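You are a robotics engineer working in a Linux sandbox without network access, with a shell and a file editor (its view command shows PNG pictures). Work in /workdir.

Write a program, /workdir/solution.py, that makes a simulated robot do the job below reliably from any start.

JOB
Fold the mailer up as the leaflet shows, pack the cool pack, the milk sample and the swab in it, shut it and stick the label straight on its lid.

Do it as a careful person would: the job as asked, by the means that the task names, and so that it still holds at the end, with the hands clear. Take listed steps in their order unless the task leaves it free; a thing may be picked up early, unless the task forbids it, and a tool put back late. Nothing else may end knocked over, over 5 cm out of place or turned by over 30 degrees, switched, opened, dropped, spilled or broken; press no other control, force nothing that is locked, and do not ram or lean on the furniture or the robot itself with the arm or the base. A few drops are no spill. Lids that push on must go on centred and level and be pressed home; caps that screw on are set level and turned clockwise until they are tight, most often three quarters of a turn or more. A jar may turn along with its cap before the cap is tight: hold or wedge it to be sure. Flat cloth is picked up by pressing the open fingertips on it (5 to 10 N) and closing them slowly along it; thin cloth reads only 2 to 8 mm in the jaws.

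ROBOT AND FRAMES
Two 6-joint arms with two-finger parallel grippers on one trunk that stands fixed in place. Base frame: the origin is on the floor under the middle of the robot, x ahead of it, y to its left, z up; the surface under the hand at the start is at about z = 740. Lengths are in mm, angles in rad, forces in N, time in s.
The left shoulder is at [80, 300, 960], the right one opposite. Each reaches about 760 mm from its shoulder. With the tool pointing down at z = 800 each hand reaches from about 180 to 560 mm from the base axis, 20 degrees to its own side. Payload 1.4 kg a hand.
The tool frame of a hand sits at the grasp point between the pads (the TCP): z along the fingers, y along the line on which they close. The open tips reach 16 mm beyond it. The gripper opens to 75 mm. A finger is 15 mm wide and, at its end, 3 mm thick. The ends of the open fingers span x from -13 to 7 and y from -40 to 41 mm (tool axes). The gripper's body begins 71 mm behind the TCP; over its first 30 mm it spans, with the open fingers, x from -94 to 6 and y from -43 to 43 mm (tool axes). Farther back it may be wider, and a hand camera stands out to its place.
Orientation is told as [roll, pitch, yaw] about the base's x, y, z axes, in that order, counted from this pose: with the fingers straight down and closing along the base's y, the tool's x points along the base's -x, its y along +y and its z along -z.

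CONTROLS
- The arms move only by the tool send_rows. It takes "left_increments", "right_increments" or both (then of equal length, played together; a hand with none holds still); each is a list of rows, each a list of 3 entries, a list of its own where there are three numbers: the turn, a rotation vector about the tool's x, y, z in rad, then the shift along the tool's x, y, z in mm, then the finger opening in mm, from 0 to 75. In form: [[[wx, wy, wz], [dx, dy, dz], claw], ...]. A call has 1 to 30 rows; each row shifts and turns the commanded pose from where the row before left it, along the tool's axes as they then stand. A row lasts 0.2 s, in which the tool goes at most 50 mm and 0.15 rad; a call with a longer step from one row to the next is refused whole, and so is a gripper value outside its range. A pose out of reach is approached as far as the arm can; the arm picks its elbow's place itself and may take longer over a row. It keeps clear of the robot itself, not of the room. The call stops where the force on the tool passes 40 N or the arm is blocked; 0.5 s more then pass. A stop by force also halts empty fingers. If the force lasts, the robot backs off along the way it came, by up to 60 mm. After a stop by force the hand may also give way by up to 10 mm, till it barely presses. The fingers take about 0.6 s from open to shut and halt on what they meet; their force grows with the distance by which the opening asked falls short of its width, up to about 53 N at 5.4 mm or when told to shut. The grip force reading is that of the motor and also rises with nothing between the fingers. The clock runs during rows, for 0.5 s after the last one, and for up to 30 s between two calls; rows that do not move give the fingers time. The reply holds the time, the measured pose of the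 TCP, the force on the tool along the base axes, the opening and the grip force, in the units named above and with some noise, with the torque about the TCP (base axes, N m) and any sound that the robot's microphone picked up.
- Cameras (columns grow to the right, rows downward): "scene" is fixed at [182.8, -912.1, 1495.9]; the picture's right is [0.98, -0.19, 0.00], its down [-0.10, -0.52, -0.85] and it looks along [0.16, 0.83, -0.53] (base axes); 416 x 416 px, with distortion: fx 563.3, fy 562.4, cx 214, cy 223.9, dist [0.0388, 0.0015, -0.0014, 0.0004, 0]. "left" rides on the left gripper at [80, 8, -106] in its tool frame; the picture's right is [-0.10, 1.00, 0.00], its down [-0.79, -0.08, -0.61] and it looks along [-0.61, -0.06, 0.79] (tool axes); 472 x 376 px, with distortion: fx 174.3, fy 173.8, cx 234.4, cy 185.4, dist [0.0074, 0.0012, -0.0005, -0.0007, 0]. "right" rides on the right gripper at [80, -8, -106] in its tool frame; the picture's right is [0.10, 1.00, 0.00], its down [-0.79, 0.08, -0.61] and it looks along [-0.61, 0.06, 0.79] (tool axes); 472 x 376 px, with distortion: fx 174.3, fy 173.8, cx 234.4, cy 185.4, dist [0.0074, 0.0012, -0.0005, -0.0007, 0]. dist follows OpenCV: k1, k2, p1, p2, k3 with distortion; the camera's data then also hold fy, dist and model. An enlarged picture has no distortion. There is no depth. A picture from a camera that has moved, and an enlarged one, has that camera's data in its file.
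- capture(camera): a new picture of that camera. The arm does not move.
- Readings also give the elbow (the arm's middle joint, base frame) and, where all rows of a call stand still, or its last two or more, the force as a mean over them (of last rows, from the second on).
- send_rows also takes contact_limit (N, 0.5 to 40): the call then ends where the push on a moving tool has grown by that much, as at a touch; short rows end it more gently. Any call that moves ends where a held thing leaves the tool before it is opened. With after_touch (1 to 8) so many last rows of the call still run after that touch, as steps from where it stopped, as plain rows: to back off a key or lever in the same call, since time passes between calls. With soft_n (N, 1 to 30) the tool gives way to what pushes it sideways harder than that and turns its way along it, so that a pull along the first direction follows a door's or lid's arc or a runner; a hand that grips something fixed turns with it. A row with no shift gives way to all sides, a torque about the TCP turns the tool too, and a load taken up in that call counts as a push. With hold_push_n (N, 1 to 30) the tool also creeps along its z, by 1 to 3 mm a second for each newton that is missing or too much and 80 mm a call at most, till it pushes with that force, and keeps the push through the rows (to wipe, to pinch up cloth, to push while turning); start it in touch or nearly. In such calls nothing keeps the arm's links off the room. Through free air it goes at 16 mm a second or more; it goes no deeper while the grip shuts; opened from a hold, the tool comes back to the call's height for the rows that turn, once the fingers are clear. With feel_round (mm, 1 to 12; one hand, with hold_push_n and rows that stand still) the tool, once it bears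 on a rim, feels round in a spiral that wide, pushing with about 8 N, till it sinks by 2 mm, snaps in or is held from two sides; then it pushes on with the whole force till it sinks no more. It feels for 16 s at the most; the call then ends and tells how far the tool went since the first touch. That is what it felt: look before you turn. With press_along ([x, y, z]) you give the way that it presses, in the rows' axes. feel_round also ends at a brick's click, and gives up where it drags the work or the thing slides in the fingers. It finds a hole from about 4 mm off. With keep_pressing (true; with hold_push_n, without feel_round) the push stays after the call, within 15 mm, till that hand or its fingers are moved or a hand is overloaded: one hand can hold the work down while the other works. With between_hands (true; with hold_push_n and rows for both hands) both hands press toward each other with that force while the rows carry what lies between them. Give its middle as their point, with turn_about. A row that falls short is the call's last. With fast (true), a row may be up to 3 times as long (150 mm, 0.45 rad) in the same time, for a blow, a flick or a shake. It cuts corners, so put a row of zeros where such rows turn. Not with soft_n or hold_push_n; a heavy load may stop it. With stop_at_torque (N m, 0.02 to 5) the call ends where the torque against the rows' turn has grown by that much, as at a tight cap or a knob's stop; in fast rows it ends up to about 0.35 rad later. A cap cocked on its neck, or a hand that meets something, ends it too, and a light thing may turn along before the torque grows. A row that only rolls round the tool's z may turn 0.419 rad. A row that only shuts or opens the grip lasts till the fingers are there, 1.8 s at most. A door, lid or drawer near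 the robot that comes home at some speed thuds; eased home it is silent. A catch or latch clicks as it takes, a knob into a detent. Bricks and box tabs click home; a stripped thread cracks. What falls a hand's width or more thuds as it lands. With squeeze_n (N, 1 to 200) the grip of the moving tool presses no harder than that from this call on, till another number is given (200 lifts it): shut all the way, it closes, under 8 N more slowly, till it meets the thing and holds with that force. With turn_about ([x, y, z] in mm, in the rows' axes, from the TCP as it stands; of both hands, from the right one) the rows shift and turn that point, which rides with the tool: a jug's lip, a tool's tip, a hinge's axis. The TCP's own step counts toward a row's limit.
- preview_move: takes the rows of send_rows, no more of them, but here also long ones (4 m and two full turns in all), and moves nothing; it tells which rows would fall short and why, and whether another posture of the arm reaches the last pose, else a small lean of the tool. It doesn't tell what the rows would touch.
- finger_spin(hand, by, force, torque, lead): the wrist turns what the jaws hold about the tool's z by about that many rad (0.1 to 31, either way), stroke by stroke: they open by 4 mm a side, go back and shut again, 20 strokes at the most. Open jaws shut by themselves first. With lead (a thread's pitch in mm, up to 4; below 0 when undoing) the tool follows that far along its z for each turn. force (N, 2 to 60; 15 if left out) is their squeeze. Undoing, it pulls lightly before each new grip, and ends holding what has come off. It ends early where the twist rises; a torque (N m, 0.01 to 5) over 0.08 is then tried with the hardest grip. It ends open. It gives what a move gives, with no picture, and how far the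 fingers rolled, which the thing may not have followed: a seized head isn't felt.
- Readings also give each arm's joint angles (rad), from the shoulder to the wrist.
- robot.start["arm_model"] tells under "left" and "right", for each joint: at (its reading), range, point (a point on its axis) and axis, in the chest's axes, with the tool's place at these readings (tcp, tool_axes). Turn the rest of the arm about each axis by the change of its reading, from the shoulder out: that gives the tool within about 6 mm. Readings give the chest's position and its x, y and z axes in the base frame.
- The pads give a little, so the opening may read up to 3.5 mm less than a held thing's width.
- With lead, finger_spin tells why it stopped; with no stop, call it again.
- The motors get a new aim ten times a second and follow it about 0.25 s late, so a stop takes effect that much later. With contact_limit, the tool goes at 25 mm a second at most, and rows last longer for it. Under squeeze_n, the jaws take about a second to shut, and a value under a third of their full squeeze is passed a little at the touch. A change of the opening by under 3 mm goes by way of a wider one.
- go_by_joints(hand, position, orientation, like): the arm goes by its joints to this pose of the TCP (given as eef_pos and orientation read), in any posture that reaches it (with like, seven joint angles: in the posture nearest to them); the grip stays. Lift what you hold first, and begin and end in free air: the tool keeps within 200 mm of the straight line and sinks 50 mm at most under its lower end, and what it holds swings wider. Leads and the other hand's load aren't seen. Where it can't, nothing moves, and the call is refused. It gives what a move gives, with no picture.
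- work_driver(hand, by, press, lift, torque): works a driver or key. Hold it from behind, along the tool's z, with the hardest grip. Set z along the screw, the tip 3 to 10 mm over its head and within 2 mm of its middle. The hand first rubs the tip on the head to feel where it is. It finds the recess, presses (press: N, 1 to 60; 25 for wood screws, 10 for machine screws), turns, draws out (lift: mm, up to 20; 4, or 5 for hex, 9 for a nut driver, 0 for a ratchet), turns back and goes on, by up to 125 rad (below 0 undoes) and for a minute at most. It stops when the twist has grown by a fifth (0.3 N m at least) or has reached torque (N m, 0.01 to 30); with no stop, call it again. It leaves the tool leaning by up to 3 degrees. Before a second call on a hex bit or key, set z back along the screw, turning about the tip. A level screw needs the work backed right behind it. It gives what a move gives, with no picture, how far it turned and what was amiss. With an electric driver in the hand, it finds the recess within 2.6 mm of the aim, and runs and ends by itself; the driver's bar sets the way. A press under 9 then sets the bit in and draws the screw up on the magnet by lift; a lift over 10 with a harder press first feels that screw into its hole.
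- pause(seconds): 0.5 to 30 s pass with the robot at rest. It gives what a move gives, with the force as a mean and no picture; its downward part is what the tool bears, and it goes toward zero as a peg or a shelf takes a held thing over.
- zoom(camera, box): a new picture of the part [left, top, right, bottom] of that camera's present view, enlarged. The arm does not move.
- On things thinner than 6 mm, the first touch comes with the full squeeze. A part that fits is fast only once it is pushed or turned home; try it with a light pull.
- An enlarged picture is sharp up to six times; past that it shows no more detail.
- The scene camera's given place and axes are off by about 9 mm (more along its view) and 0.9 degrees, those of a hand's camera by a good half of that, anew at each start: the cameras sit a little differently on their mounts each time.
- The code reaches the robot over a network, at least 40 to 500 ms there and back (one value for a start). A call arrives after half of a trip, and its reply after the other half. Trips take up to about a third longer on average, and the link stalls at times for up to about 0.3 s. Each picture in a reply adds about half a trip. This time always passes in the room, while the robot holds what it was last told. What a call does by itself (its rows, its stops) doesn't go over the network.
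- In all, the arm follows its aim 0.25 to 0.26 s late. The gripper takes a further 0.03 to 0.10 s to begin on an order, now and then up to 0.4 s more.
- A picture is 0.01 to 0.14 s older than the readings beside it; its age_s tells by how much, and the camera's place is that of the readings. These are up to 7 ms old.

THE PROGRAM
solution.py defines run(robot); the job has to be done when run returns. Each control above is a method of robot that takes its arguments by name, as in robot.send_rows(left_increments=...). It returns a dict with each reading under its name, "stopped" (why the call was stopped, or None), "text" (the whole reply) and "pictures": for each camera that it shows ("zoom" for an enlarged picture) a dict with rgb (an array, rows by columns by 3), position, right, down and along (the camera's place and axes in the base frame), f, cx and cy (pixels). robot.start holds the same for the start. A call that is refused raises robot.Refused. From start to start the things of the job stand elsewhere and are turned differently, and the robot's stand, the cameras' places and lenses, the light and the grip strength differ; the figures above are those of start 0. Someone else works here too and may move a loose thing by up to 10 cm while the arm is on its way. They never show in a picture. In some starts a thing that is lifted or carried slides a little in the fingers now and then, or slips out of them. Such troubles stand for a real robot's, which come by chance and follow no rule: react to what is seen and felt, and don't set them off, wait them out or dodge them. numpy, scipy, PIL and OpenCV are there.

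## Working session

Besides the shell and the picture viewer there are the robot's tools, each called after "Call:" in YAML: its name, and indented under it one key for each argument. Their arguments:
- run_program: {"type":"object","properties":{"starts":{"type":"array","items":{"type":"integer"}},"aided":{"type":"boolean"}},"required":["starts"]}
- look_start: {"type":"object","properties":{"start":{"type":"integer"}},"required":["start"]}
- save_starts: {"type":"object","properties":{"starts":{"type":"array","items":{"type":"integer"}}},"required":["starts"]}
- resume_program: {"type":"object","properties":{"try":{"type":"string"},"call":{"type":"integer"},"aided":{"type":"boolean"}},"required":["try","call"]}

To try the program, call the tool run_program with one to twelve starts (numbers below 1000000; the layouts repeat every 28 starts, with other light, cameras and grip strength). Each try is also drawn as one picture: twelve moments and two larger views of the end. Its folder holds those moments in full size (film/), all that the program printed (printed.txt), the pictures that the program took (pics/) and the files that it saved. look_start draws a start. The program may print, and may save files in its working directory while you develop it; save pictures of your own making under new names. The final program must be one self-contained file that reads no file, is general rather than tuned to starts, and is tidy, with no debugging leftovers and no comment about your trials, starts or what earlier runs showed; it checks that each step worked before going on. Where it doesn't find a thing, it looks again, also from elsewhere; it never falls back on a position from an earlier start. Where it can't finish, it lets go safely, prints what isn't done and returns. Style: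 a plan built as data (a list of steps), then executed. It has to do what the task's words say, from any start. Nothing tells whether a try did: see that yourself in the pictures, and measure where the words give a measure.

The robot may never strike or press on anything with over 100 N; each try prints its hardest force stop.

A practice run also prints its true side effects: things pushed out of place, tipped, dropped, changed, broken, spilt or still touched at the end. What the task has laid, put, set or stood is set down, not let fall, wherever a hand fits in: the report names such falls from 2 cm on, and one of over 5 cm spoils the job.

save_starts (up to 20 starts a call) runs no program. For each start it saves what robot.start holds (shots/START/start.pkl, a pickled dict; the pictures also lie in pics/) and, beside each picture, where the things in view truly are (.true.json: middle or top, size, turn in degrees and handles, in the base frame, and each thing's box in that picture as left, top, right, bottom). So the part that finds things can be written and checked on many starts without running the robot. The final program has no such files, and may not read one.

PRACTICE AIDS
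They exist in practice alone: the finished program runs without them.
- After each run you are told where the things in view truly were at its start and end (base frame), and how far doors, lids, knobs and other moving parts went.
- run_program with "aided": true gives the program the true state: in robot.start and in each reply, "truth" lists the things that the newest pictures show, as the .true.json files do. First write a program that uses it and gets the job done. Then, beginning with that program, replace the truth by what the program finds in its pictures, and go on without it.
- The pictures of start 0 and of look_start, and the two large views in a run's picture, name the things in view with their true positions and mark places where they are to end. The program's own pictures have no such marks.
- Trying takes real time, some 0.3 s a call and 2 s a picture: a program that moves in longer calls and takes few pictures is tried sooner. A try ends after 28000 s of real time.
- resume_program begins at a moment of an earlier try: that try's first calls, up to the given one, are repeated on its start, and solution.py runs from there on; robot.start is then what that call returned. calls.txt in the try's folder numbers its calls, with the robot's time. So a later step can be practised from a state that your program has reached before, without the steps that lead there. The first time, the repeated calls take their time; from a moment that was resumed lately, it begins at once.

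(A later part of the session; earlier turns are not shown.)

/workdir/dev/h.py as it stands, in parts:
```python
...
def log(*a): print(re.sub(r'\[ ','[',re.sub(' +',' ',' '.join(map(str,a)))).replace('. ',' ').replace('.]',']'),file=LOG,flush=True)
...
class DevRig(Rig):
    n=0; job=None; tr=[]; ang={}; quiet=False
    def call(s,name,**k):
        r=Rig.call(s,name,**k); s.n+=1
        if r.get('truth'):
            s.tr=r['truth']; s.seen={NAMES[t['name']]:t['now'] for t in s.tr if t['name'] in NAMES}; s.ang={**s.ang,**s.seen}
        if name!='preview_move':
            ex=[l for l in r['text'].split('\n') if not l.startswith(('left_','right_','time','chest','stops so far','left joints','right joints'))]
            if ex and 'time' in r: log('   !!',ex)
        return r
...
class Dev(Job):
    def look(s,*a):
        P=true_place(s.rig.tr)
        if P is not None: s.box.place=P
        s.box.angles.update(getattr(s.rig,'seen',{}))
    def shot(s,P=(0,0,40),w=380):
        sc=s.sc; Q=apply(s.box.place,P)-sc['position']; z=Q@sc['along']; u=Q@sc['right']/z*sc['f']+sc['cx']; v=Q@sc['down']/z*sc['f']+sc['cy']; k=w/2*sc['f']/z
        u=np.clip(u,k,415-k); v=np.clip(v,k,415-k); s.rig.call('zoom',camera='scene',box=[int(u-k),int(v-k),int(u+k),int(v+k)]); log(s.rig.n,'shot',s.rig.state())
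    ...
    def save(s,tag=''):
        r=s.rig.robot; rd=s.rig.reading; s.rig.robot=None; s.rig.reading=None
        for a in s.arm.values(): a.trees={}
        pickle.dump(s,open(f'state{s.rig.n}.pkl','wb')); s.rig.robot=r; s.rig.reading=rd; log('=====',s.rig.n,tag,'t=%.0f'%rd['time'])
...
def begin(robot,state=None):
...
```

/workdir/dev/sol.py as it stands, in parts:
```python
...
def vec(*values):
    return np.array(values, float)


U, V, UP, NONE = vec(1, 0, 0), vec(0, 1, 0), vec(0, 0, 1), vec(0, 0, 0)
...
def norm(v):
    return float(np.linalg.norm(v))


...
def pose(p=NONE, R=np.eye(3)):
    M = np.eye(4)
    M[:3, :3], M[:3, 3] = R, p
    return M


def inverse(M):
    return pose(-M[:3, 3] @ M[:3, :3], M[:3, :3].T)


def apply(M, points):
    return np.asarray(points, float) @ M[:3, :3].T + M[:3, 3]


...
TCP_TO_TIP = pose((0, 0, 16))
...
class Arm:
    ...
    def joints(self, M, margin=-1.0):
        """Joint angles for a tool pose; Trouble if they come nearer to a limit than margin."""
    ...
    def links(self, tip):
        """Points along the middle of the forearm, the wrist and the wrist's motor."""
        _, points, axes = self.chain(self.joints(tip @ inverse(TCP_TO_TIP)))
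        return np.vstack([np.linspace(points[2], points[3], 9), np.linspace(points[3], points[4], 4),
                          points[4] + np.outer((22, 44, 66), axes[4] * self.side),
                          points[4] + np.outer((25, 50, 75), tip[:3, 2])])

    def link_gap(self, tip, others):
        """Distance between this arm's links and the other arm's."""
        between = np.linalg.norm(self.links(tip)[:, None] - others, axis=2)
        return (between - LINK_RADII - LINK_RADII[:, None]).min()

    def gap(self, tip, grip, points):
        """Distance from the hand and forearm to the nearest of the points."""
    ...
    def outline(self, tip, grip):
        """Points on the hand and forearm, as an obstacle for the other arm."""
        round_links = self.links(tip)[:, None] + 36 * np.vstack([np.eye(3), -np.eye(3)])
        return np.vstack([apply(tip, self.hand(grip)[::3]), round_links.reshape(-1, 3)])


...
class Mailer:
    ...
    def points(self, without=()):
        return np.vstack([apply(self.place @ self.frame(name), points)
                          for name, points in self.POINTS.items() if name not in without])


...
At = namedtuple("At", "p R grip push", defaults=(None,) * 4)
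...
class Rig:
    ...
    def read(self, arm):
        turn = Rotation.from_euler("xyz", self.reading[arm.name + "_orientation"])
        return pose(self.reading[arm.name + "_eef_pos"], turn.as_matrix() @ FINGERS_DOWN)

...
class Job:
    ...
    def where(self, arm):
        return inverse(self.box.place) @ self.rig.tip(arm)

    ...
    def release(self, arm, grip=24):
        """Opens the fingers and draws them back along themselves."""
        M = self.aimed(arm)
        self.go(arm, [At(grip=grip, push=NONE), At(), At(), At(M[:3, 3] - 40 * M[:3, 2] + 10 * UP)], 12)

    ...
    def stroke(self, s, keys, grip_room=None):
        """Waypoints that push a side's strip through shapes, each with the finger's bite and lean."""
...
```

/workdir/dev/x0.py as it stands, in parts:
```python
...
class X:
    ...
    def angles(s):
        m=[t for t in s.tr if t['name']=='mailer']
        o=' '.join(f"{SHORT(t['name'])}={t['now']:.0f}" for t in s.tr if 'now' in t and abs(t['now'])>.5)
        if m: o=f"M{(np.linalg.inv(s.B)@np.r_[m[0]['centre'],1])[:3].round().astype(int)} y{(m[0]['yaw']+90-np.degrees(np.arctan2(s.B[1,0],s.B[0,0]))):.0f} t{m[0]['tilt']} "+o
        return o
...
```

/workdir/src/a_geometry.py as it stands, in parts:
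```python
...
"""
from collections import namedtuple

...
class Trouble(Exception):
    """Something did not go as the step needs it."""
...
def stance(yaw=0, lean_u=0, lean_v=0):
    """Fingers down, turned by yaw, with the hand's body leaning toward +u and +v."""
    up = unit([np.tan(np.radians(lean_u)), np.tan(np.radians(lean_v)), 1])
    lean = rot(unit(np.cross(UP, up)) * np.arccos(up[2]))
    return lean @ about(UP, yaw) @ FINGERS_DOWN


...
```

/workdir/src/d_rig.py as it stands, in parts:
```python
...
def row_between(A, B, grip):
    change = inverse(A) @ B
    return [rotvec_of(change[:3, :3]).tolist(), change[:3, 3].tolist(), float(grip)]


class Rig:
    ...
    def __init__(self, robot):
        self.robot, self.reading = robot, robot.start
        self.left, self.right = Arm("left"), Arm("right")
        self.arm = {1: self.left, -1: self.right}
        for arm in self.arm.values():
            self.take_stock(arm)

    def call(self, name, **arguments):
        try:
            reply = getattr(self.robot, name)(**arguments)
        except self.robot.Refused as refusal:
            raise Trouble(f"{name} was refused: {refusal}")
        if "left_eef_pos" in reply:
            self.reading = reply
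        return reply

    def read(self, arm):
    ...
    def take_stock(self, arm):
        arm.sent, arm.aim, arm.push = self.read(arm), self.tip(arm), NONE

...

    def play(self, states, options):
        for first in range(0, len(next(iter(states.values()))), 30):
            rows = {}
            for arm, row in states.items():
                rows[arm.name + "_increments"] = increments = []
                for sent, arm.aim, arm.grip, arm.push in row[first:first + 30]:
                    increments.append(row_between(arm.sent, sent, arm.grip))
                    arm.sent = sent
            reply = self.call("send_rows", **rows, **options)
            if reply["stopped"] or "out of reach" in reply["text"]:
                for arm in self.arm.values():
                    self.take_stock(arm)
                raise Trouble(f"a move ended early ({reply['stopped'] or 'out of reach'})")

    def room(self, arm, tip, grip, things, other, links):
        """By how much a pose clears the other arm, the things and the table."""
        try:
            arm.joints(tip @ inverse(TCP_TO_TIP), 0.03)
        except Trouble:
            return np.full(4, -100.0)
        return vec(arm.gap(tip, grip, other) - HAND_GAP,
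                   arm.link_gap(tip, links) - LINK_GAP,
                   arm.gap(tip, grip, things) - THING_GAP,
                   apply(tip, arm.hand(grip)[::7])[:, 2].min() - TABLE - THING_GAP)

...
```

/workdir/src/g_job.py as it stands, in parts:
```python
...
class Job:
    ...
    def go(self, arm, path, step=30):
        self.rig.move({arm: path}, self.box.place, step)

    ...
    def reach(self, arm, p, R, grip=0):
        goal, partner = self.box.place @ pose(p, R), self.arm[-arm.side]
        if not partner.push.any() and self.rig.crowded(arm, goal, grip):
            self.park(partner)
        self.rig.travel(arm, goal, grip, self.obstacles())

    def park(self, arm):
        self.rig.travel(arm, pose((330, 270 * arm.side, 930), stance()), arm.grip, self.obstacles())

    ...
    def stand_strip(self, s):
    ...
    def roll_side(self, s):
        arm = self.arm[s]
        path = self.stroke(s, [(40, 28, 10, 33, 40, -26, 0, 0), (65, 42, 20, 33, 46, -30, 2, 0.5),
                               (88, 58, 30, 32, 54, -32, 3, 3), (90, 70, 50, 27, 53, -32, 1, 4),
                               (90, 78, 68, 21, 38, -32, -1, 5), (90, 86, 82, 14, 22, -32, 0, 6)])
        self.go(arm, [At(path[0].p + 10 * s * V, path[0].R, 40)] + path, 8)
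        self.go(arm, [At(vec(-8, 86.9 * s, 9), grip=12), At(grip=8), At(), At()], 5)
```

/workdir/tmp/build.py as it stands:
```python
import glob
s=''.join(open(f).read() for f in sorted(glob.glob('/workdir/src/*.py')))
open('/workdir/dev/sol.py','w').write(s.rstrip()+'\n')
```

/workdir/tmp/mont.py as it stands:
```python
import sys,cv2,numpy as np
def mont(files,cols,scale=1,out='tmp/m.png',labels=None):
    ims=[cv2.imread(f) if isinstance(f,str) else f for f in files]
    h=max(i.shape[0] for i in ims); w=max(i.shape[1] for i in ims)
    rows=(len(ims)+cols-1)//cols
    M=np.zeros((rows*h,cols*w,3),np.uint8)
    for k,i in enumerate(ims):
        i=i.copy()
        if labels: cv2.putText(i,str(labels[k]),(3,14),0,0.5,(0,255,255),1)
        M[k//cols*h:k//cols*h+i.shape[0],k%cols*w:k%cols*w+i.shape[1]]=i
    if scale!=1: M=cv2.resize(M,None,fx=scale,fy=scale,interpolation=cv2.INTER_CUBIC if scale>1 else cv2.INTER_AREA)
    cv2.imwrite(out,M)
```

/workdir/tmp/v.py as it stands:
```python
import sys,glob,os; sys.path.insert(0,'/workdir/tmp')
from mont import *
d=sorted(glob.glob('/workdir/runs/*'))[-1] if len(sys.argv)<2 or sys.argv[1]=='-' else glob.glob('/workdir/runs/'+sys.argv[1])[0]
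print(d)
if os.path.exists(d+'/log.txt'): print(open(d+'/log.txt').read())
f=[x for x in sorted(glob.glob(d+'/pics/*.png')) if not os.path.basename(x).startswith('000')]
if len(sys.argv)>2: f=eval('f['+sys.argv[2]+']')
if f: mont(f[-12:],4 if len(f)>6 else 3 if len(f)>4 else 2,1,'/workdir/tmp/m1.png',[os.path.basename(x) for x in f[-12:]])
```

Call:
resume_program:
  try: "035_start22"
  call: 168
  aided: true

```text
start 22: the program ran to its end; ended at 376 s after 11 calls; force stops 0; side effects: ms box left back ear is still touched; ms box right side is still touched; ms box right inner is still touched; picture: runs/036_start22/film.png
truly, at the start (base frame, mm): mailer middle [349.0, -43.0, 741.0], turned -87.0 degrees; cool pack middle [464.0, 271.0, 750.0], turned -148.0 degrees; mailer inside top [353.0, -42.0, 743.0], turned -87.0 degrees; milk sample middle [408.0, 379.0, 757.0], turned -151.0 degrees; swab middle [607.0, 174.0, 748.0], turned -168.0 degrees; label middle [401.0, -408.0, 815.0], turned -126.0 degrees; mailer left inner wall middle [339.0, 146.0, 741.0], turned to 0.0 degrees (shut 90.0, open 0.0); mailer front wall middle [260.0, -47.0, 741.0], turned to -0.0 degrees (shut 90.0, open 0.0); mailer left wall top middle [341.0, 113.0, 741.0], turned to 0.0 degrees (shut 90.0, open 0.0); mailer right front ear middle [267.0, -161.0, 741.0], turned to -0.0 degrees (shut 90.0, open 0.0); mailer left outer wall middle [343.0, 79.0, 741.0], turned to -0.0 degrees (shut 90.0, open 0.0); mailer left front ear middle [255.0, 66.0, 741.0], turned to -0.0 degrees (shut 90.0, open 0.0); mailer left back ear middle [431.0, 76.0, 741.0], turned to 0.0 degrees (shut 90.0, open 0.0); mailer right outer wall middle [355.0, -164.0,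 741.0], turned to -0.0 degrees (shut 90.0, open 0.0); mailer right wall top middle [357.0, -198.0, 741.0], turned to 0.0 degrees (shut 90.0, open 0.0); mailer back wall middle [439.0, -38.0, 741.0], turned to -0.0 degrees (shut 90.0, open 0.0)
truly, at the end (base frame, mm): mailer middle [364.0, 10.0, 741.0], turned -92.0 degrees; cool pack middle [464.0, 271.0, 750.0], turned -148.0 degrees; mailer inside top [368.0, 9.0, 743.0], turned -92.0 degrees; milk sample middle [408.0, 379.0, 757.0], turned -151.0 degrees; swab middle [607.0, 174.0, 748.0], turned -168.0 degrees; label middle [401.0, -408.0, 815.0], turned -126.0 degrees; mailer right outer wall middle [360.0, -81.0, 772.0], turned to 90.0 degrees (shut 90.0, open 0.0); mailer right inner wall middle [361.0, -75.0, 775.0], turned to 109.4 degrees (shut 90.0, open 0.0); mailer right front ear middle [326.0, -77.0, 772.0], turned to 89.6 degrees (shut 90.0, open 0.0); mailer left back ear middle [400.0, 101.0, 770.0], turned to 78.0 degrees (shut 90.0, open 0.0); mailer right wall top middle [361.0, -78.0, 804.0], turned to 70.7 degrees (shut 90.0, open 0.0); mailer right back ear middle [393.0, -79.0, 770.0], turned to 89.6 degrees (shut 90.0, open 0.0); mailer left front ear middle [333.0, 100.0, 772.0], turned to 85.3 degrees (shut 90.0, open 0.0); mailer left outer wall middle [368.0, 131.0, 742.0], turned to 0.2 degrees (shut 90.0, open 0.0); mailer left wall top middle [370.0, 165.0, 743.0], turned to 14.2 degrees (shut 90.0, open 0.0); mailer left lid wing middle [425.0, 109.0, 861.0], turned to 0.1 degrees (shut 90.0, open 0.0)
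truly, parts that move: mailer left inner wall turns from 90 (shut) to 0 (open) degrees: 0 at the start, -0.4 to 16.7 on the way, 3.2 at the end; mailer front wall turns from 90 (shut) to 0 (open) degrees: -0 at the start, -0 to 90.6 on the way, 90.5 at the end; mailer left wall top turns from 90 (shut) to 0 (open) degrees: 0 at the start, -0.3 to 36.7 on the way, 14.2 at the end; mailer right front ear turns from 90 (shut) to 0 (open) degrees: -0 at the start, -0 to 90 on the way, 89.6 at the end; mailer left outer wall turns from 90 (shut) to 0 (open) degrees: -0 at the start, -0 to 0.9 on the way, 0.2 at the end; mailer left front ear turns from 90 (shut) to 0 (open) degrees: -0 at the start, -0 to 85.6 on the way, 85.3 at the end; mailer left back ear turns from 90 (shut) to 0 (open) degrees: 0 at the start, 0 to 90.7 on the way, 78 at the end; mailer right outer wall turns from 90 (shut) to 0 (open) degrees: -0 at the start, -0 to 90.4 on the way, 90 at the end
```

```bash
cd /workdir; python tmp/v.py - | grep -v "prise.*| *$\|press\|lift_off"
```

```text
/workdir/runs/036_start22
169 roll_side r[-9 -167 81]e[-1 2 1]F[1 -0 -3]g40.8 | ri=5 rt=32 ro=51
170 roll_side r[-7 -119 90]e[1 5 2]F[2 0 -3]g45.7 | rt=36 ro=76 rfe=88
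171 roll_side r[-10 -89 79]e[-2 4 1]F[2 2 -5]g52.3 | M[-2 1]y-1 lbe=78 rt=56 ri=11 ro=90 rfe=90
172 roll_side r[-10 -79 63]e[-2 2 0]F[2 1 -6]g53.6 | M[-2 1]y-1 rt=85 ri=12
173 roll_side r[-10 -76 46]e[-2 2 -0]F[1 -0 -5]g49.7 | M[-2 1]y-1 rt=99 ri=21
174 roll_side r[-10 -78 32]e[-2 1 -1]F[1 -2 -4]g38.3 | M[-2 1]y-1 ri=43
175 roll_side r[-11 -80 20]e[-3 1 -1]F[1 -1 -7]g26.2 | M[-2 1]y-1 ri=60
176 roll_side r[-11 -81 19]e[-3 2 2]F[5 -0 -13]g23.9 | M[-2 1]y-1 ri=68 rt=93
177 roll_side r[-9 -87 13]e[-1 0 4]F[5 1 -18]g9.1 | M[-1 2]y-1 ri=111 rt=69 rbe=90
178 roll_side r[-9 -87 13]e[-1 0 4]F[5 1 -18]g9.0 | M[-1 2]y-1 ri=110 rt=71
===== 178 t=376
179 shot M[-1 2]y-1 
```

```bash
cd /workdir; python - <<'E'
s=open('src/g_job.py').read()
s=s.replace('''        self.go(arm, [At(vec(-8, 86.9 * s, 9), grip=12), At(grip=8), At(), At()], 5)
''','')
open('src/g_job.py','w').write(s)
E
python tmp/build.py
cat > solution.py <<'E'
import sys; sys.path.insert(0,'/workdir/dev')
from h import *
@guarded
def run(robot):
    j=begin(robot,('035',168)); j.rig.chop=0
    try:
        j.roll_side(-1); j.save()
        for g in (19,16,13,10):
            j.go(j.right,[At(vec(-8,-92.5+g/2,14),grip=g,push=-7*UP),At(),At()]); log([ (t['name'][13:],t['now'],t['centre']) for t in j.rig.tr if 'right inner' in t['name'] or 'right wall top' in t['name']])
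        j.save()
        for g in (14,):
            j.go(j.right,[At(grip=g,push=-7*UP),At(),At()])
        log([t for t in j.rig.tr if 'right inner' in t['name']])
    finally: pass
E
```

```text
(no output)
```

Call:
resume_program:
  try: "035_start22"
  call: 168
  aided: true

```text
start 22: the program ran to its end; ended at 371 s after 5 calls; force stops 0; side effects: ms box left back ear is still touched; picture: runs/037_start22/film.png
truly, at the start (base frame, mm): mailer middle [349.0, -43.0, 741.0], turned -87.0 degrees; cool pack middle [464.0, 271.0, 750.0], turned -148.0 degrees; mailer inside top [353.0, -42.0, 743.0], turned -87.0 degrees; milk sample middle [408.0, 379.0, 757.0], turned -151.0 degrees; swab middle [607.0, 174.0, 748.0], turned -168.0 degrees; label middle [401.0, -408.0, 815.0], turned -126.0 degrees; mailer left inner wall middle [339.0, 146.0, 741.0], turned to 0.0 degrees (shut 90.0, open 0.0); mailer front wall middle [260.0, -47.0, 741.0], turned to -0.0 degrees (shut 90.0, open 0.0); mailer left wall top middle [341.0, 113.0, 741.0], turned to 0.0 degrees (shut 90.0, open 0.0); mailer right front ear middle [267.0, -161.0, 741.0], turned to -0.0 degrees (shut 90.0, open 0.0); mailer left outer wall middle [343.0, 79.0, 741.0], turned to -0.0 degrees (shut 90.0, open 0.0); mailer left front ear middle [255.0, 66.0, 741.0], turned to -0.0 degrees (shut 90.0, open 0.0); mailer left back ear middle [431.0, 76.0, 741.0], turned to 0.0 degrees (shut 90.0, open 0.0); mailer right outer wall middle [355.0, -164.0, 741.0], turned to -0.0 degrees (shut 90.0, open 0.0); mailer right wall top middle [357.0, -198.0, 741.0], turned to 0.0 degrees (shut 90.0, open 0.0); mailer back wall middle [439.0, -38.0, 741.0], turned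 to -0.0 degrees (shut 90.0, open 0.0)
truly, at the end (base frame, mm): mailer middle [365.0, 10.0, 742.0], turned -92.0 degrees; cool pack middle [464.0, 271.0, 750.0], turned -148.0 degrees; milk sample middle [408.0, 379.0, 757.0], turned -151.0 degrees; swab middle [607.0, 174.0, 748.0], turned -168.0 degrees; label middle [401.0, -408.0, 815.0], turned -126.0 degrees; mailer right outer wall middle [361.0, -81.0, 772.0], turned to 89.9 degrees (shut 90.0, open 0.0); mailer right inner wall middle [361.0, -74.0, 775.0], turned to 109.3 degrees (shut 90.0, open 0.0); mailer right front ear middle [327.0, -76.0, 772.0], turned to 89.6 degrees (shut 90.0, open 0.0); mailer left back ear middle [402.0, 101.0, 771.0], turned to 78.3 degrees (shut 90.0, open 0.0); mailer right wall top middle [361.0, -78.0, 804.0], turned to 69.4 degrees (shut 90.0, open 0.0); mailer right back ear middle [394.0, -79.0, 771.0], turned to 89.6 degrees (shut 90.0, open 0.0); mailer left front ear middle [334.0, 101.0, 772.0], turned to 85.3 degrees (shut 90.0, open 0.0); mailer left outer wall middle [370.0, 131.0, 742.0], turned to 0.2 degrees (shut 90.0, open 0.0); mailer left wall top middle [371.0, 165.0, 743.0], turned to 14.2 degrees (shut 90.0, open 0.0); mailer left lid wing middle [426.0, 110.0, 861.0], turned to 0.1 degrees (shut 90.0, open 0.0); mailer front wall middle [304.0, 12.0, 772.0], turned to 86.4 degrees (shut 90.0, open 0.0)
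truly, parts that move: mailer left inner wall turns from 90 (shut) to 0 (open) degrees: 0 at the start, 0 to 3.2 on the way, 3.2 at the end; mailer front wall turns from 90 (shut) to 0 (open) degrees: -0 at the start, -0 to 87.1 on the way, 86.4 at the end; mailer left wall top turns from 90 (shut) to 0 (open) degrees: 0 at the start, 0 to 14.2 on the way, 14.2 at the end; mailer right front ear turns from 90 (shut) to 0 (open) degrees: -0 at the start, -0 to 90 on the way, 89.6 at the end; mailer left outer wall turns from 90 (shut) to 0 (open) degrees: -0 at the start, -0 to 0.2 on the way, 0.2 at the end; mailer left front ear turns from 90 (shut) to 0 (open) degrees: -0 at the start, -0 to 85.4 on the way, 85.3 at the end; mailer left back ear turns from 90 (shut) to 0 (open) degrees: 0 at the start, 0 to 78.3 on the way, 78.3 at the end; mailer right outer wall turns from 90 (shut) to 0 (open) degrees: -0 at the start, -0 to 90.4 on the way, 89.9 at the end
```

```bash
cd /workdir; python tmp/v.py - | grep -v "prise.*| *$\|press\|lift_off"
```

```text
/workdir/runs/037_start22
170 roll_side r[-12 -81 20]e[-4 1 3]F[6 0 -17]g24.0 | M[-2 1]y-1 ri=65 ro=90 lbe=78 rt=95 front=87
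===== 170 t=366
171 run r[-13 -82 17]e[-5 1 3]F[7 1 -21]g21.1 | M[-2 1]y-1 ri=76 rfe=90 rt=87
[('inner wall', 76.2, [360.0, -66.0, 774.0]), ('wall top', 87.0, [359.0, -78.0, 803.0])]
172 run r[-11 -83 18]e[-3 1 4]F[6 0 -21]g16.9 | M[-2 2]y-1 ri=94 rt=75
[('inner wall', 94.1, [360.0, -69.0, 775.0]), ('wall top', 75.2, [360.0, -78.0, 803.0])]
 !! ['stopped in row 3 (right hand): the held thing left the tool; the commanded pose is now the measured one']
173 run r[-8 -86 19]e[0 0 0]F[0 0 0]g12.9 | M[0 3]y-1 ri=109 rt=69 rbe=90
sol.Trouble: a move ended early (stopped in row 3 (right hand): the held thing left the tool; the commanded pose is now the measured one)
play:434 < move:419 < move:47 < go:530 < run:9 < run:81
```

View /workdir/tmp/blank.png

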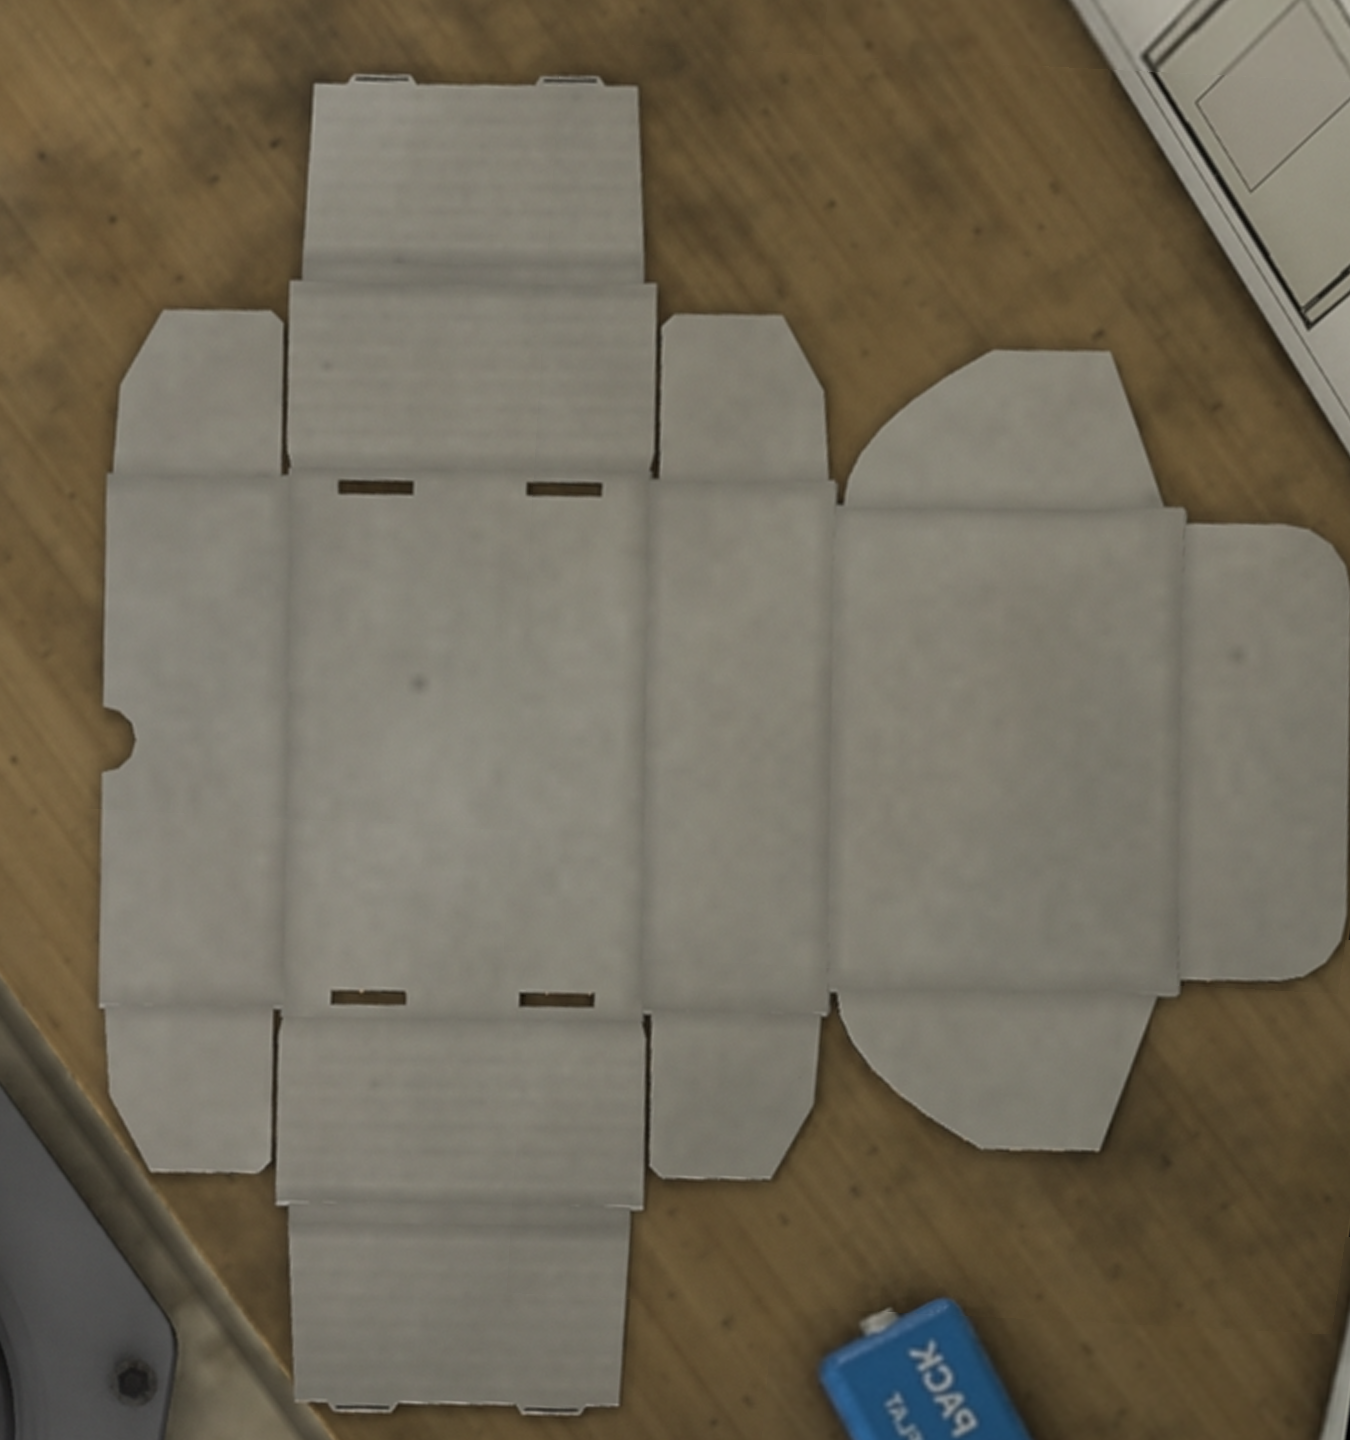

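```bash
cd /workdir; python - <<'E'
s=open('src/d_rig.py').read()
i=s.index('    def play('); k=s.index('    def room(')
s=s[:i]+'''    def play(self, states, options):
        first, count = 0, len(next(iter(states.values())))
        while first < count:
            rows = {}
            for arm, row in states.items():
                rows[arm.name + "_increments"] = increments = []
                for sent, arm.aim, arm.grip, arm.push in row[first:first + 30]:
                    increments.append(row_between(arm.sent, sent, arm.grip))
                    arm.sent = sent
            reply = self.call("send_rows", **rows, **options)
            stopped = reply["stopped"] or ("out of reach" if "out of reach" in reply["text"] else "")
            if stopped:
                for arm in states:
                    self.take_stock(arm)
                if "left the tool" not in stopped:
                    raise Trouble(f"a move ended early ({stopped})")
            first += int(re.search(r"row (\\d+)", reply["text"])[1]) if stopped else 30

'''+s[k:]
open('src/d_rig.py','w').write(s)
s=open('src/a_geometry.py').read()
s=s.replace("from collections import namedtuple","import re\nfrom collections import namedtuple")
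open('src/a_geometry.py','w').write(s)
E
python tmp/build.py
cat > solution.py <<'E'
import sys; sys.path.insert(0,'/workdir/dev')
from h import *
@guarded
def run(robot):
    j=begin(robot,('037',170)); j.rig.chop=0
    try:
        s=-1
        for g,z in ((18,14),(14,13),(11,12),(8,12),(14,12),(22,12)):
            j.go(j.right,[At(vec(-8,s*(87.5-max(g-14,0)/2),z),stance(0,-32,-5*s),grip=g,push=-5*UP),At(),At()]); log(j.rig.reading['left_ft_force'],j.where(j.left)[:3,3],[ (t['name'][13:],t['now']) for t in j.rig.tr if 'right inner' in t['name'] or 'right wall top' in t['name']])
        j.release(j.right); j.save()
        log(robot.preview_move(right_increments=[[[0,0,0],[0,0,-5],20]]))
    finally: j.shot((0,0,50),300)
E
```

```text
(no output)
```

Call:
resume_program:
  try: "037_start22"
  call: 170
  aided: true

```text
start 22: the program ran to its end; ended at 378 s after 9 calls; force stops 0; side effects: ms box left back ear is still touched; picture: runs/038_start22/film.png
truly, at the start (base frame, mm): mailer middle [349.0, -43.0, 741.0], turned -87.0 degrees; cool pack middle [464.0, 271.0, 750.0], turned -148.0 degrees; mailer inside top [353.0, -42.0, 743.0], turned -87.0 degrees; milk sample middle [408.0, 379.0, 757.0], turned -151.0 degrees; swab middle [607.0, 174.0, 748.0], turned -168.0 degrees; label middle [401.0, -408.0, 815.0], turned -126.0 degrees; mailer left inner wall middle [339.0, 146.0, 741.0], turned to 0.0 degrees (shut 90.0, open 0.0); mailer front wall middle [260.0, -47.0, 741.0], turned to -0.0 degrees (shut 90.0, open 0.0); mailer left wall top middle [341.0, 113.0, 741.0], turned to 0.0 degrees (shut 90.0, open 0.0); mailer right front ear middle [267.0, -161.0, 741.0], turned to -0.0 degrees (shut 90.0, open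 0.0); mailer left outer wall middle [343.0, 79.0, 741.0], turned to -0.0 degrees (shut 90.0, open 0.0); mailer left front ear middle [255.0, 66.0, 741.0], turned to -0.0 degrees (shut 90.0, open 0.0); mailer left back ear middle [431.0, 76.0, 741.0], turned to 0.0 degrees (shut 90.0, open 0.0); mailer right outer wall middle [355.0, -164.0, 741.0], turned to -0.0 degrees (shut 90.0, open 0.0); mailer right wall top middle [357.0, -198.0, 741.0], turned to 0.0 degrees (shut 90.0, open 0.0); mailer back wall middle [439.0, -38.0, 741.0], turned to -0.0 degrees (shut 90.0, open 0.0)
truly, at the end (base frame, mm): mailer middle [366.0, 8.0, 742.0], turned -92.0 degrees; cool pack middle [464.0, 271.0, 750.0], turned -148.0 degrees; mailer inside top [370.0, 8.0, 744.0], turned -92.0 degrees; swab middle [607.0, 174.0, 748.0], turned -168.0 degrees; label middle [401.0, -408.0, 815.0], turned -126.0 degrees; mailer left back ear middle [402.0, 100.0, 771.0], turned to 77.9 degrees (shut 90.0, open 0.0); mailer right front ear middle [328.0, -78.0, 772.0], turned to 89.5 degrees (shut 90.0, open 0.0); mailer right wall top middle [362.0, -79.0, 804.0], turned to 80.5 degrees (shut 90.0, open 0.0); mailer right inner wall middle [362.0, -75.0, 774.0], turned to 98.8 degrees (shut 90.0, open 0.0); mailer right outer wall middle [362.0, -82.0, 773.0], turned to 89.6 degrees (shut 90.0, open 0.0); mailer left front ear middle [334.0, 99.0, 772.0], turned to 85.3 degrees (shut 90.0, open 0.0); mailer left outer wall middle [370.0, 130.0, 742.0], turned to 0.2 degrees (shut 90.0, open 0.0); mailer left wall top middle [371.0, 164.0, 743.0], turned to 14.2 degrees (shut 90.0, open 0.0); mailer right back ear middle [395.0, -80.0, 771.0], turned to 89.5 degrees (shut 90.0, open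 0.0); mailer left lid wing middle [426.0, 109.0, 862.0], turned to 0.1 degrees (shut 90.0, open 0.0); mailer front wall middle [305.0, 11.0, 772.0], turned to 87.0 degrees (shut 90.0, open 0.0)
truly, parts that move: mailer left inner wall turns from 90 (shut) to 0 (open) degrees: 0 at the start, 0 to 3.2 on the way, 3.2 at the end; mailer front wall turns from 90 (shut) to 0 (open) degrees: -0 at the start, -0 to 87.1 on the way, 87 at the end; mailer left wall top turns from 90 (shut) to 0 (open) degrees: 0 at the start, 0 to 14.2 on the way, 14.2 at the end; mailer right front ear turns from 90 (shut) to 0 (open) degrees: -0 at the start, -0 to 90.7 on the way, 89.5 at the end; mailer left outer wall turns from 90 (shut) to 0 (open) degrees: -0 at the start, -0 to 0.2 on the way, 0.2 at the end; mailer left front ear turns from 90 (shut) to 0 (open) degrees: -0 at the start, -0 to 85.4 on the way, 85.3 at the end; mailer left back ear turns from 90 (shut) to 0 (open) degrees: 0 at the start, 0 to 78.4 on the way, 77.9 at the end; mailer right outer wall turns from 90 (shut) to 0 (open) degrees: -0 at the start, -0 to 90.4 on the way, 89.6 at the end
```

```bash
cd /workdir; python tmp/v.py - | cut -c1-600
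```

```text
/workdir/runs/038_start22
171 run r[-10 -83 19]e[-2 2 5]F[7 -1 -19]g19.6 | M[-1 2]y-1 ri=90 rfe=91 rt=78
[-0.2, -0.9, 5.6] [23.8 96.7 35.7] [('inner wall', 90.1), ('wall top', 77.5)]
 !! ['stopped in row 3 (right hand): the held thing left the tool; the commanded pose is now the measured one']
172 run r[-8 -86 18]e[0 0 0]F[0 0 0]g14.3 | t1 M[1 3]y-1 ri=110 rfe=90 rt=69 rbe=90
[-0.4, 1.0, 2.3] [27 97.1 37.9] [('inner wall', 109.5), ('wall top', 69.3)]
 !! ['heard: click, click']
173 run r[-14 -87 9]e[-6 0 -3]F[0 -0 -1]g13.7 | t1 M[1 2]y-0 ri=100 rt=80
[-1.0, 0.5, 1.6] [26.5 96.8 37.4] [('inner wall', 99.6), ('wall top', 79.6)]
174 run r[-14 -86 9]e[-6 1 -3]F[0 -1 -2]g9.5 | t1 M[1 2]y-1 rt=80
[-1.1, 0.6, 2.5] [26.3 96.7 37.4] [('inner wall', 99.8), ('wall top', 80.5)]
175 run r[-14 -88 9]e[-6 -0 -3]F[0 -0 -0]g13.8 | M[1 2]y-1 
[-0.1, 0.5, 0.7] [26.3 96.7 37.3] [('inner wall', 98.9), ('wall top', 80.4)]
176 run r[-16 -86 8]e[-8 -3 -4]F[1 0 -2]g21.3 | M[1 2]y-1 ri=99
[0.6, 0.7, 1.2] [26.3 96.7 37.3] [('inner wall', 98.8), ('wall top', 80.5)]
177 release r[-30 -80 54]e[-1 1 -1]F[-0 0 3]g24.3 | M[1 2]y-1 
===== 177 t=377
{'stopped': None, 'text': 'every row is in reach', 'every row is in reach': '', 'truth': [{'name': 'mailer', 'centre': [366.0, 8.0, 742.0], 'size': [181.0, 118.0, 3.0], 'yaw': -92.0, 'tilt': 0, 'foot_top_z': [740.0, 744.0]}, {'name': 'cool pack', 'centre': [464.0, 271.0, 750.0], 'size': [94.0, 50.0, 20.0], 'yaw': -148.0, 'tilt': 0, 'foot_top_z': [740.0, 760.0]}, {'name': 'mailer inside', 'top': [370.0, 8.0, 744.0], 'size': [137.0, 91.0], 'yaw': -92.0}, {'name': 'swab', 'centre': [607.0, 174.0, 748.0], 'size': [113.0, 20.0, 17.0], 'yaw': -168.0, 'tilt': 0, 'foot_top_z': [740.0, 757.0]}, {'name'
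178 shot M[1 2]y-1 
```

```bash
cd /workdir; cat > tmp/a.py <<'E'
import sys,os; os.chdir('/workdir/tmp'); sys.path.insert(0,'/workdir/dev')
from h import *
j=pickle.load(open('/workdir/runs/038_start22/state177.pkl','rb'))
j.box.angles.update({('outer',-1):90,('top',-1):80,('inner',-1):100,'front':88,'back':90,('back ear',1):80})
path=j.stroke(1,[(50, 45, 28, 19, 0, -26, 1, 0),(80, 52, 22, 19, 0, -32, 1, 1)])+j.stroke(1,[(40, 28, 10, 33, 40, -26, 0, 0), (65, 42, 20, 33, 46, -30, 2, 0.5),(88, 58, 30, 32, 54, -32, 3, 3), (90, 70, 50, 27, 53, -32, 1, 4),(90, 78, 68, 21, 38, -32, -1, 5), (90, 86, 82, 14, 22, -32, 0, 6)])+[At(vec(-8,87,10),stance(0,-32,-5),10)]
L,R=j.left,j.right; B=j.box.place
for name,p,O in [('wall',vec(-35,-87,35),stance(0,-15)),('wall',vec(-40,-87,40),stance(0,-3)),('wall',vec(10,-87,35),stance(0,-55)),('wall',vec(-20,-87,35),stance(0,-62))]+[('front',vec(-59,-42,38),stance(90,0,-l)) for l in (25,35,45)]:
    M=B@pose(p,O)
    try: q=R.joints(M@inverse(TCP_TO_TIP),0.03)
    except Trouble as e: print(name,p,e); continue
    g=np.min([(L.gap(B@pose(a.p,a.R),a.grip,R.outline(M,10)),L.link_gap(B@pose(a.p,a.R),R.links(M))) for a in path],0)
    P=j.box.points(); far=P[np.linalg.norm(apply(inverse(M),P),axis=1)>50]
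    print(name,p,g.round(),R.gap(M,25,far),q.round(2),apply(M,R.body)[:,2].min()-740)
E
python tmp/a.py
```

```text
wall [-35. -87.  35.] [17. 13.] 12.463908315114658 [0.7 0.5 2.1 0.4 1.7 0.7] 99.13004191704158
wall [-40. -87.  40.] [36. 22.] -24.899273982446935 [0.6 0.6 1.9 0.7 1.6 0.7] 107.59279262585335
wall [ 10. -87.  35.] [39. 31.] 6.835905830437164 [ 0.9  0.4  2.5 -0.5  2.3  0.6] 12.820870225572321
wall [-20. -87.  35.] [55. 63.] 2.905227039831143 [ 1.   0.5  2.6 -0.7  2.4  0.7] -6.313114775673739
front [-59. -42.  38.] [1. 2.] 20.649615227157074 [ 0.8  0.4  2.1  0.3  1.3 -0.7] 97.09321994804804
front [-59. -42.  38.] [21. 35.] 13.288378450581778 [ 0.7  0.4  2.3  0.1  1.1 -0.8] 71.32095761954804
front [-59. -42.  38.] [41. 68.] 5.314675735146432 [ 0.6  0.3  2.4 -0.2  1.  -0.8] 43.656854249492426
```

```bash
cd /workdir; cat >> src/g_job.py <<'E'

    def lock_side(self, s):
        """Pinches the foot of the double wall till its tabs drop into their slots."""
        arm, clicks = self.arm[s], self.rig.clicks
        for grip, z, tilt in [(18, 14, 5), (13, 12, 5), (9, 11, 5), (14, 9, 5), (8, 12, 8), (15, 8, 8)]:
            self.go(arm, [At(vec(-8, s * (87.5 - max(grip - 14, 0) / 2), z), stance(0, -32, -tilt * s), grip, -4 * UP),
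                          At(), At()])
            if self.rig.clicks > clicks:
                break
        self.box.angles.update({("outer", s): 90, ("top", s): 80, ("inner", s): 100})
        self.go(arm, [At(vec(-8, 87 * s, 16), stance(0, -32), 22, NONE)])
        self.release(arm)

    def pinch(self, arm, p, R, depth=35, grip=26):
        self.reach(arm, p - depth * R[:, 2], R, grip)
        self.go(arm, [At(p), At(grip=0), At(), At(), At()], 10)

    def hold_front(self):
        self.pinch(self.right, vec(-60, -35, 38), stance(90, -2, -40))
        self.go(self.right, [At(push=-4 * UP)])
E
python - <<'E'
s=open('/workdir/src/d_rig.py').read()
s=s.replace('''        self.robot, self.reading = robot, robot.start
''','''        self.robot, self.reading, self.clicks = robot, robot.start, 0
''').replace('''            self.reading = reply
''','''            self.reading = reply
            self.clicks += str(reply.get("heard", "")).count("click")
''')
open('/workdir/src/d_rig.py','w').write(s)
s=open('/workdir/dev/h.py').read()
s=s.replace("n=0; job=None;","n=0; clicks=0; job=None;")
open('/workdir/dev/h.py','w').write(s)
E
python tmp/build.py
cat > solution.py <<'E'
import sys; sys.path.insert(0,'/workdir/dev')
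from h import *
@guarded
def run(robot):
    j=begin(robot,('038',177)); j.rig.chop=0; j.look()
    try:
        j.hold_front(); j.release(j.left); j.look(); j.save()
        j.stand_strip(1); j.look(); j.save(); j.rig.chop=5
        j.roll_side(1); j.lock_side(1); j.release(j.right); j.park(j.right); j.look(); j.save()
    finally: j.shot((0,0,90),330)
E
python dev/dry.py
```

```text
pinch right hand,link,box,joint,table [60. 98.  8. 40. 57.] at [-60. -35.  38.]
hold_front right hand,link,box,joint,table [60. 98.  8. 41. 57.] at [-60. -35.  38.]
release left hand,link,box,joint,table [60. 98.  4. 33. 51.] at [ -3. 102.  77.]
--
stand_strip left hand,link,box,joint,table [24. 43.  2. 52. 69.] at [-8. 60. 90.]
--
roll_side left hand,link,box,joint,table [36. 49.  4. 39. 58.] at [-8. 83. 17.]
lock_side left hand,link,box,joint,table [33. 42.  2. 48. 54.] at [-8. 86. 14.]
lock_side left hand,link,box,joint,table [34. 45.  1. 47. 52.] at [-8. 87. 12.]
lock_side left hand,link,box,joint,table [33. 45.  2. 47. 51.] at [-8. 87. 11.]
lock_side left hand,link,box,joint,table [32. 46.  2. 47. 49.] at [-8. 87.  9.]
lock_side left hand,link,box,joint,table [24. 36.  3. 49. 50.] at [-8. 87. 12.]
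lock_side left hand,link,box,joint,table [21. 36.  1. 49. 46.] at [-8. 87.  8.]
lock_side left hand,link,box,joint,table [36. 48.  3. 44. 52.] at [-8. 87. 16.]
release right hand,link,box,joint,table [51. 61.  8. 40. 57.] at [-61. -61.  79.]
--
[" !! ['']", '202 travel r[-27 -278 190]e[0 -0 -0]F[0 0 0]g24.0 | M[1 2]y-1 ']
```

Call:
resume_program:
  try: "038_start22"
  call: 177
  aided: true

```text
start 22: the program ran to its end; ended at 439 s after 31 calls; force stops 0; side effects: none; picture: runs/039_start22/film.png
truly, at the start (base frame, mm): mailer middle [349.0, -43.0, 741.0], turned -87.0 degrees; cool pack middle [464.0, 271.0, 750.0], turned -148.0 degrees; mailer inside top [353.0, -42.0, 743.0], turned -87.0 degrees; milk sample middle [408.0, 379.0, 757.0], turned -151.0 degrees; swab middle [607.0, 174.0, 748.0], turned -168.0 degrees; label middle [401.0, -408.0, 815.0], turned -126.0 degrees; mailer left inner wall middle [339.0, 146.0, 741.0], turned to 0.0 degrees (shut 90.0, open 0.0); mailer front wall middle [260.0, -47.0, 741.0], turned to -0.0 degrees (shut 90.0, open 0.0); mailer left wall top middle [341.0, 113.0, 741.0], turned to 0.0 degrees (shut 90.0, open 0.0); mailer right front ear middle [267.0, -161.0, 741.0], turned to -0.0 degrees (shut 90.0, open 0.0); mailer left outer wall middle [343.0, 79.0, 741.0], turned to -0.0 degrees (shut 90.0, open 0.0); mailer left front ear middle [255.0, 66.0, 741.0], turned to -0.0 degrees (shut 90.0, open 0.0); mailer left back ear middle [431.0, 76.0, 741.0], turned to 0.0 degrees (shut 90.0, open 0.0); mailer right outer wall middle [355.0, -164.0, 741.0], turned to -0.0 degrees (shut 90.0, open 0.0); mailer right wall top middle [357.0, -198.0, 741.0], turned to 0.0 degrees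 (shut 90.0, open 0.0); mailer back wall middle [439.0, -38.0, 741.0], turned to -0.0 degrees (shut 90.0, open 0.0)
truly, at the end (base frame, mm): mailer middle [368.0, 6.0, 741.0], turned -93.0 degrees; cool pack middle [540.0, 234.0, 750.0], turned -153.0 degrees; mailer inside top [372.0, 6.0, 743.0], turned -93.0 degrees; swab middle [607.0, 174.0, 748.0], turned -168.0 degrees; label middle [401.0, -408.0, 815.0], turned -126.0 degrees; mailer left wall top middle [373.0, 94.0, 803.0], turned to 77.4 degrees (shut 90.0, open 0.0); mailer left front ear middle [339.0, 95.0, 772.0], turned to 89.5 degrees (shut 90.0, open 0.0); mailer left inner wall middle [372.0, 90.0, 774.0], turned to 101.8 degrees (shut 90.0, open 0.0); mailer left outer wall middle [373.0, 97.0, 772.0], turned to 89.6 degrees (shut 90.0, open 0.0); mailer left back ear middle [409.0, 92.0, 773.0], turned to 89.5 degrees (shut 90.0, open 0.0); mailer front wall middle [308.0, 9.0, 772.0], turned to 87.9 degrees (shut 90.0, open 0.0); mailer left lid wing middle [446.0, 105.0, 860.0], turned to 0.1 degrees (shut 90.0, open 0.0); mailer back wall middle [431.0, 3.0, 772.0], turned to 83.5 degrees (shut 90.0, open 0.0); mailer lid middle [441.0, 3.0, 859.0], turned to -0.4 degrees (shut 90.0, open 0.0); mailer right wall top middle [364.0, -82.0, 803.0], turned to 80.6 degrees (shut 90.0, open 0.0); mailer right inner wall middle [365.0, -78.0, 774.0], turned to 98.7 degrees (shut 90.0, open 0.0)
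truly, parts that move: mailer left inner wall turns from 90 (shut) to 0 (open) degrees: 0 at the start, 0 to 108.5 on the way, 101.8 at the end; mailer front wall turns from 90 (shut) to 0 (open) degrees: -0 at the start, -0 to 88.5 on the way, 87.9 at the end; mailer left wall top turns from 90 (shut) to 0 (open) degrees: 0 at the start, 0 to 90.2 on the way, 77.4 at the end; mailer right front ear turns from 90 (shut) to 0 (open) degrees: -0 at the start, -0 to 90.7 on the way, 89.5 at the end; mailer left outer wall turns from 90 (shut) to 0 (open) degrees: -0 at the start, -0 to 90.5 on the way, 89.6 at the end; mailer left front ear turns from 90 (shut) to 0 (open) degrees: -0 at the start, -0 to 93.7 on the way, 89.5 at the end; mailer left back ear turns from 90 (shut) to 0 (open) degrees: 0 at the start, 0 to 91.8 on the way, 89.5 at the end; mailer right outer wall turns from 90 (shut) to 0 (open) degrees: -0 at the start, -0 to 90.4 on the way, 89.6 at the end
```

```bash
cd /workdir; python tmp/v.py - | cut -c1-300
```

```text
/workdir/runs/039_start22
182 pinch r[-61 -36 38]e[-1 -1 0]F[1 2 -2]g2.8 | front=88
183 hold_front r[-62 -36 38]e[-2 -1 -0]F[0 1 -4]g2.8 | 
184 release l[8 94 85]e[14 -7 8]F[-11 2 8]g24.0 | 
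===== 184 t=389
187 travel l[8 225 22]e[16 -7 6]F[-2 1 -13] | back=83
189 stand_strip l[4 54 99]e[12 -6 9]F[1 -1 -9] | li=12 lt=42 lo=89 lfe=89 lbe=89
190 wait lt=41 lo=90
191 stand_strip l[3 152 99]e[11 -5 6]F[-2 0 -4] | li=5 lt=24 lo=49 lfe=86
===== 191 t=407
192 roll_side l[5 126 95]e[13 -9 8]F[-0 -0 -7]g44.2 | li=6 lt=28 lo=72 lfe=88 lbe=88
193 roll_side l[5 76 81]e[13 -9 9]F[-0 -2 -7]g52.8 | li=14 lt=58 lo=90 lfe=90 lbe=90
194 roll_side l[5 73 55]e[13 -5 8]F[0 -1 -10]g49.0 | lt=84 li=22
195 roll_side l[5 78 31]e[13 -2 7]F[-1 -1 -7]g30.6 | li=58 lt=90 back=84
196 roll_side l[3 81 24]e[11 -1 7]F[-0 -1 -10]g22.2 | li=72
197 lock_side l[4 81 23]e[12 -4 9]F[2 -0 -11]g20.8 | li=81 lt=83 lfe=94 lbe=92
198 lock_side l[6 85 22]e[14 -2 10]F[3 -1 -14]g13.8 | li=105 lt=69 lfe=92 lbe=91
199 lock_side l[6 86 22]e[14 -1 11]F[3 -1 -15]g9.7 | M[1 -2]y-1 li=108 lt=72 lfe=90 lbe=90 front=88
200 lock_side l[4 86 15]e[12 -2 6]F[-1 -1 -5]g13.7 | M[1 -2]y-1 li=106 lt=73
201 lock_side l[4 86 17]e[12 -1 5]F[-2 -1 -3]g11.6 | t1 M[1 -2]y-1 li=103 lt=77
202 lock_side l[3 86 14]e[11 -1 6]F[-1 -1 -5]g15.0 | M[1 -2]y-1 li=102
203 lock_side l[9 81 24]e[17 -6 8]F[-3 -0 1]g21.8 | M[1 -2]y-1 lo=90
204 release l[-14 81 68]e[16 -6 8]F[-3 0 -0]g23.6 | M[2 -2]y-1 
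205 release r[-63 -60 78]e[0 -0 -1]F[-1 -1 2]g23.8 | M[2 -2]y-1 
207 travel r[-28 -279 192]e[0 0 2]F[-0 0 -4]g23.8 | M[2 -2]y-1 back=84
===== 207 t=439
208 shot 
```

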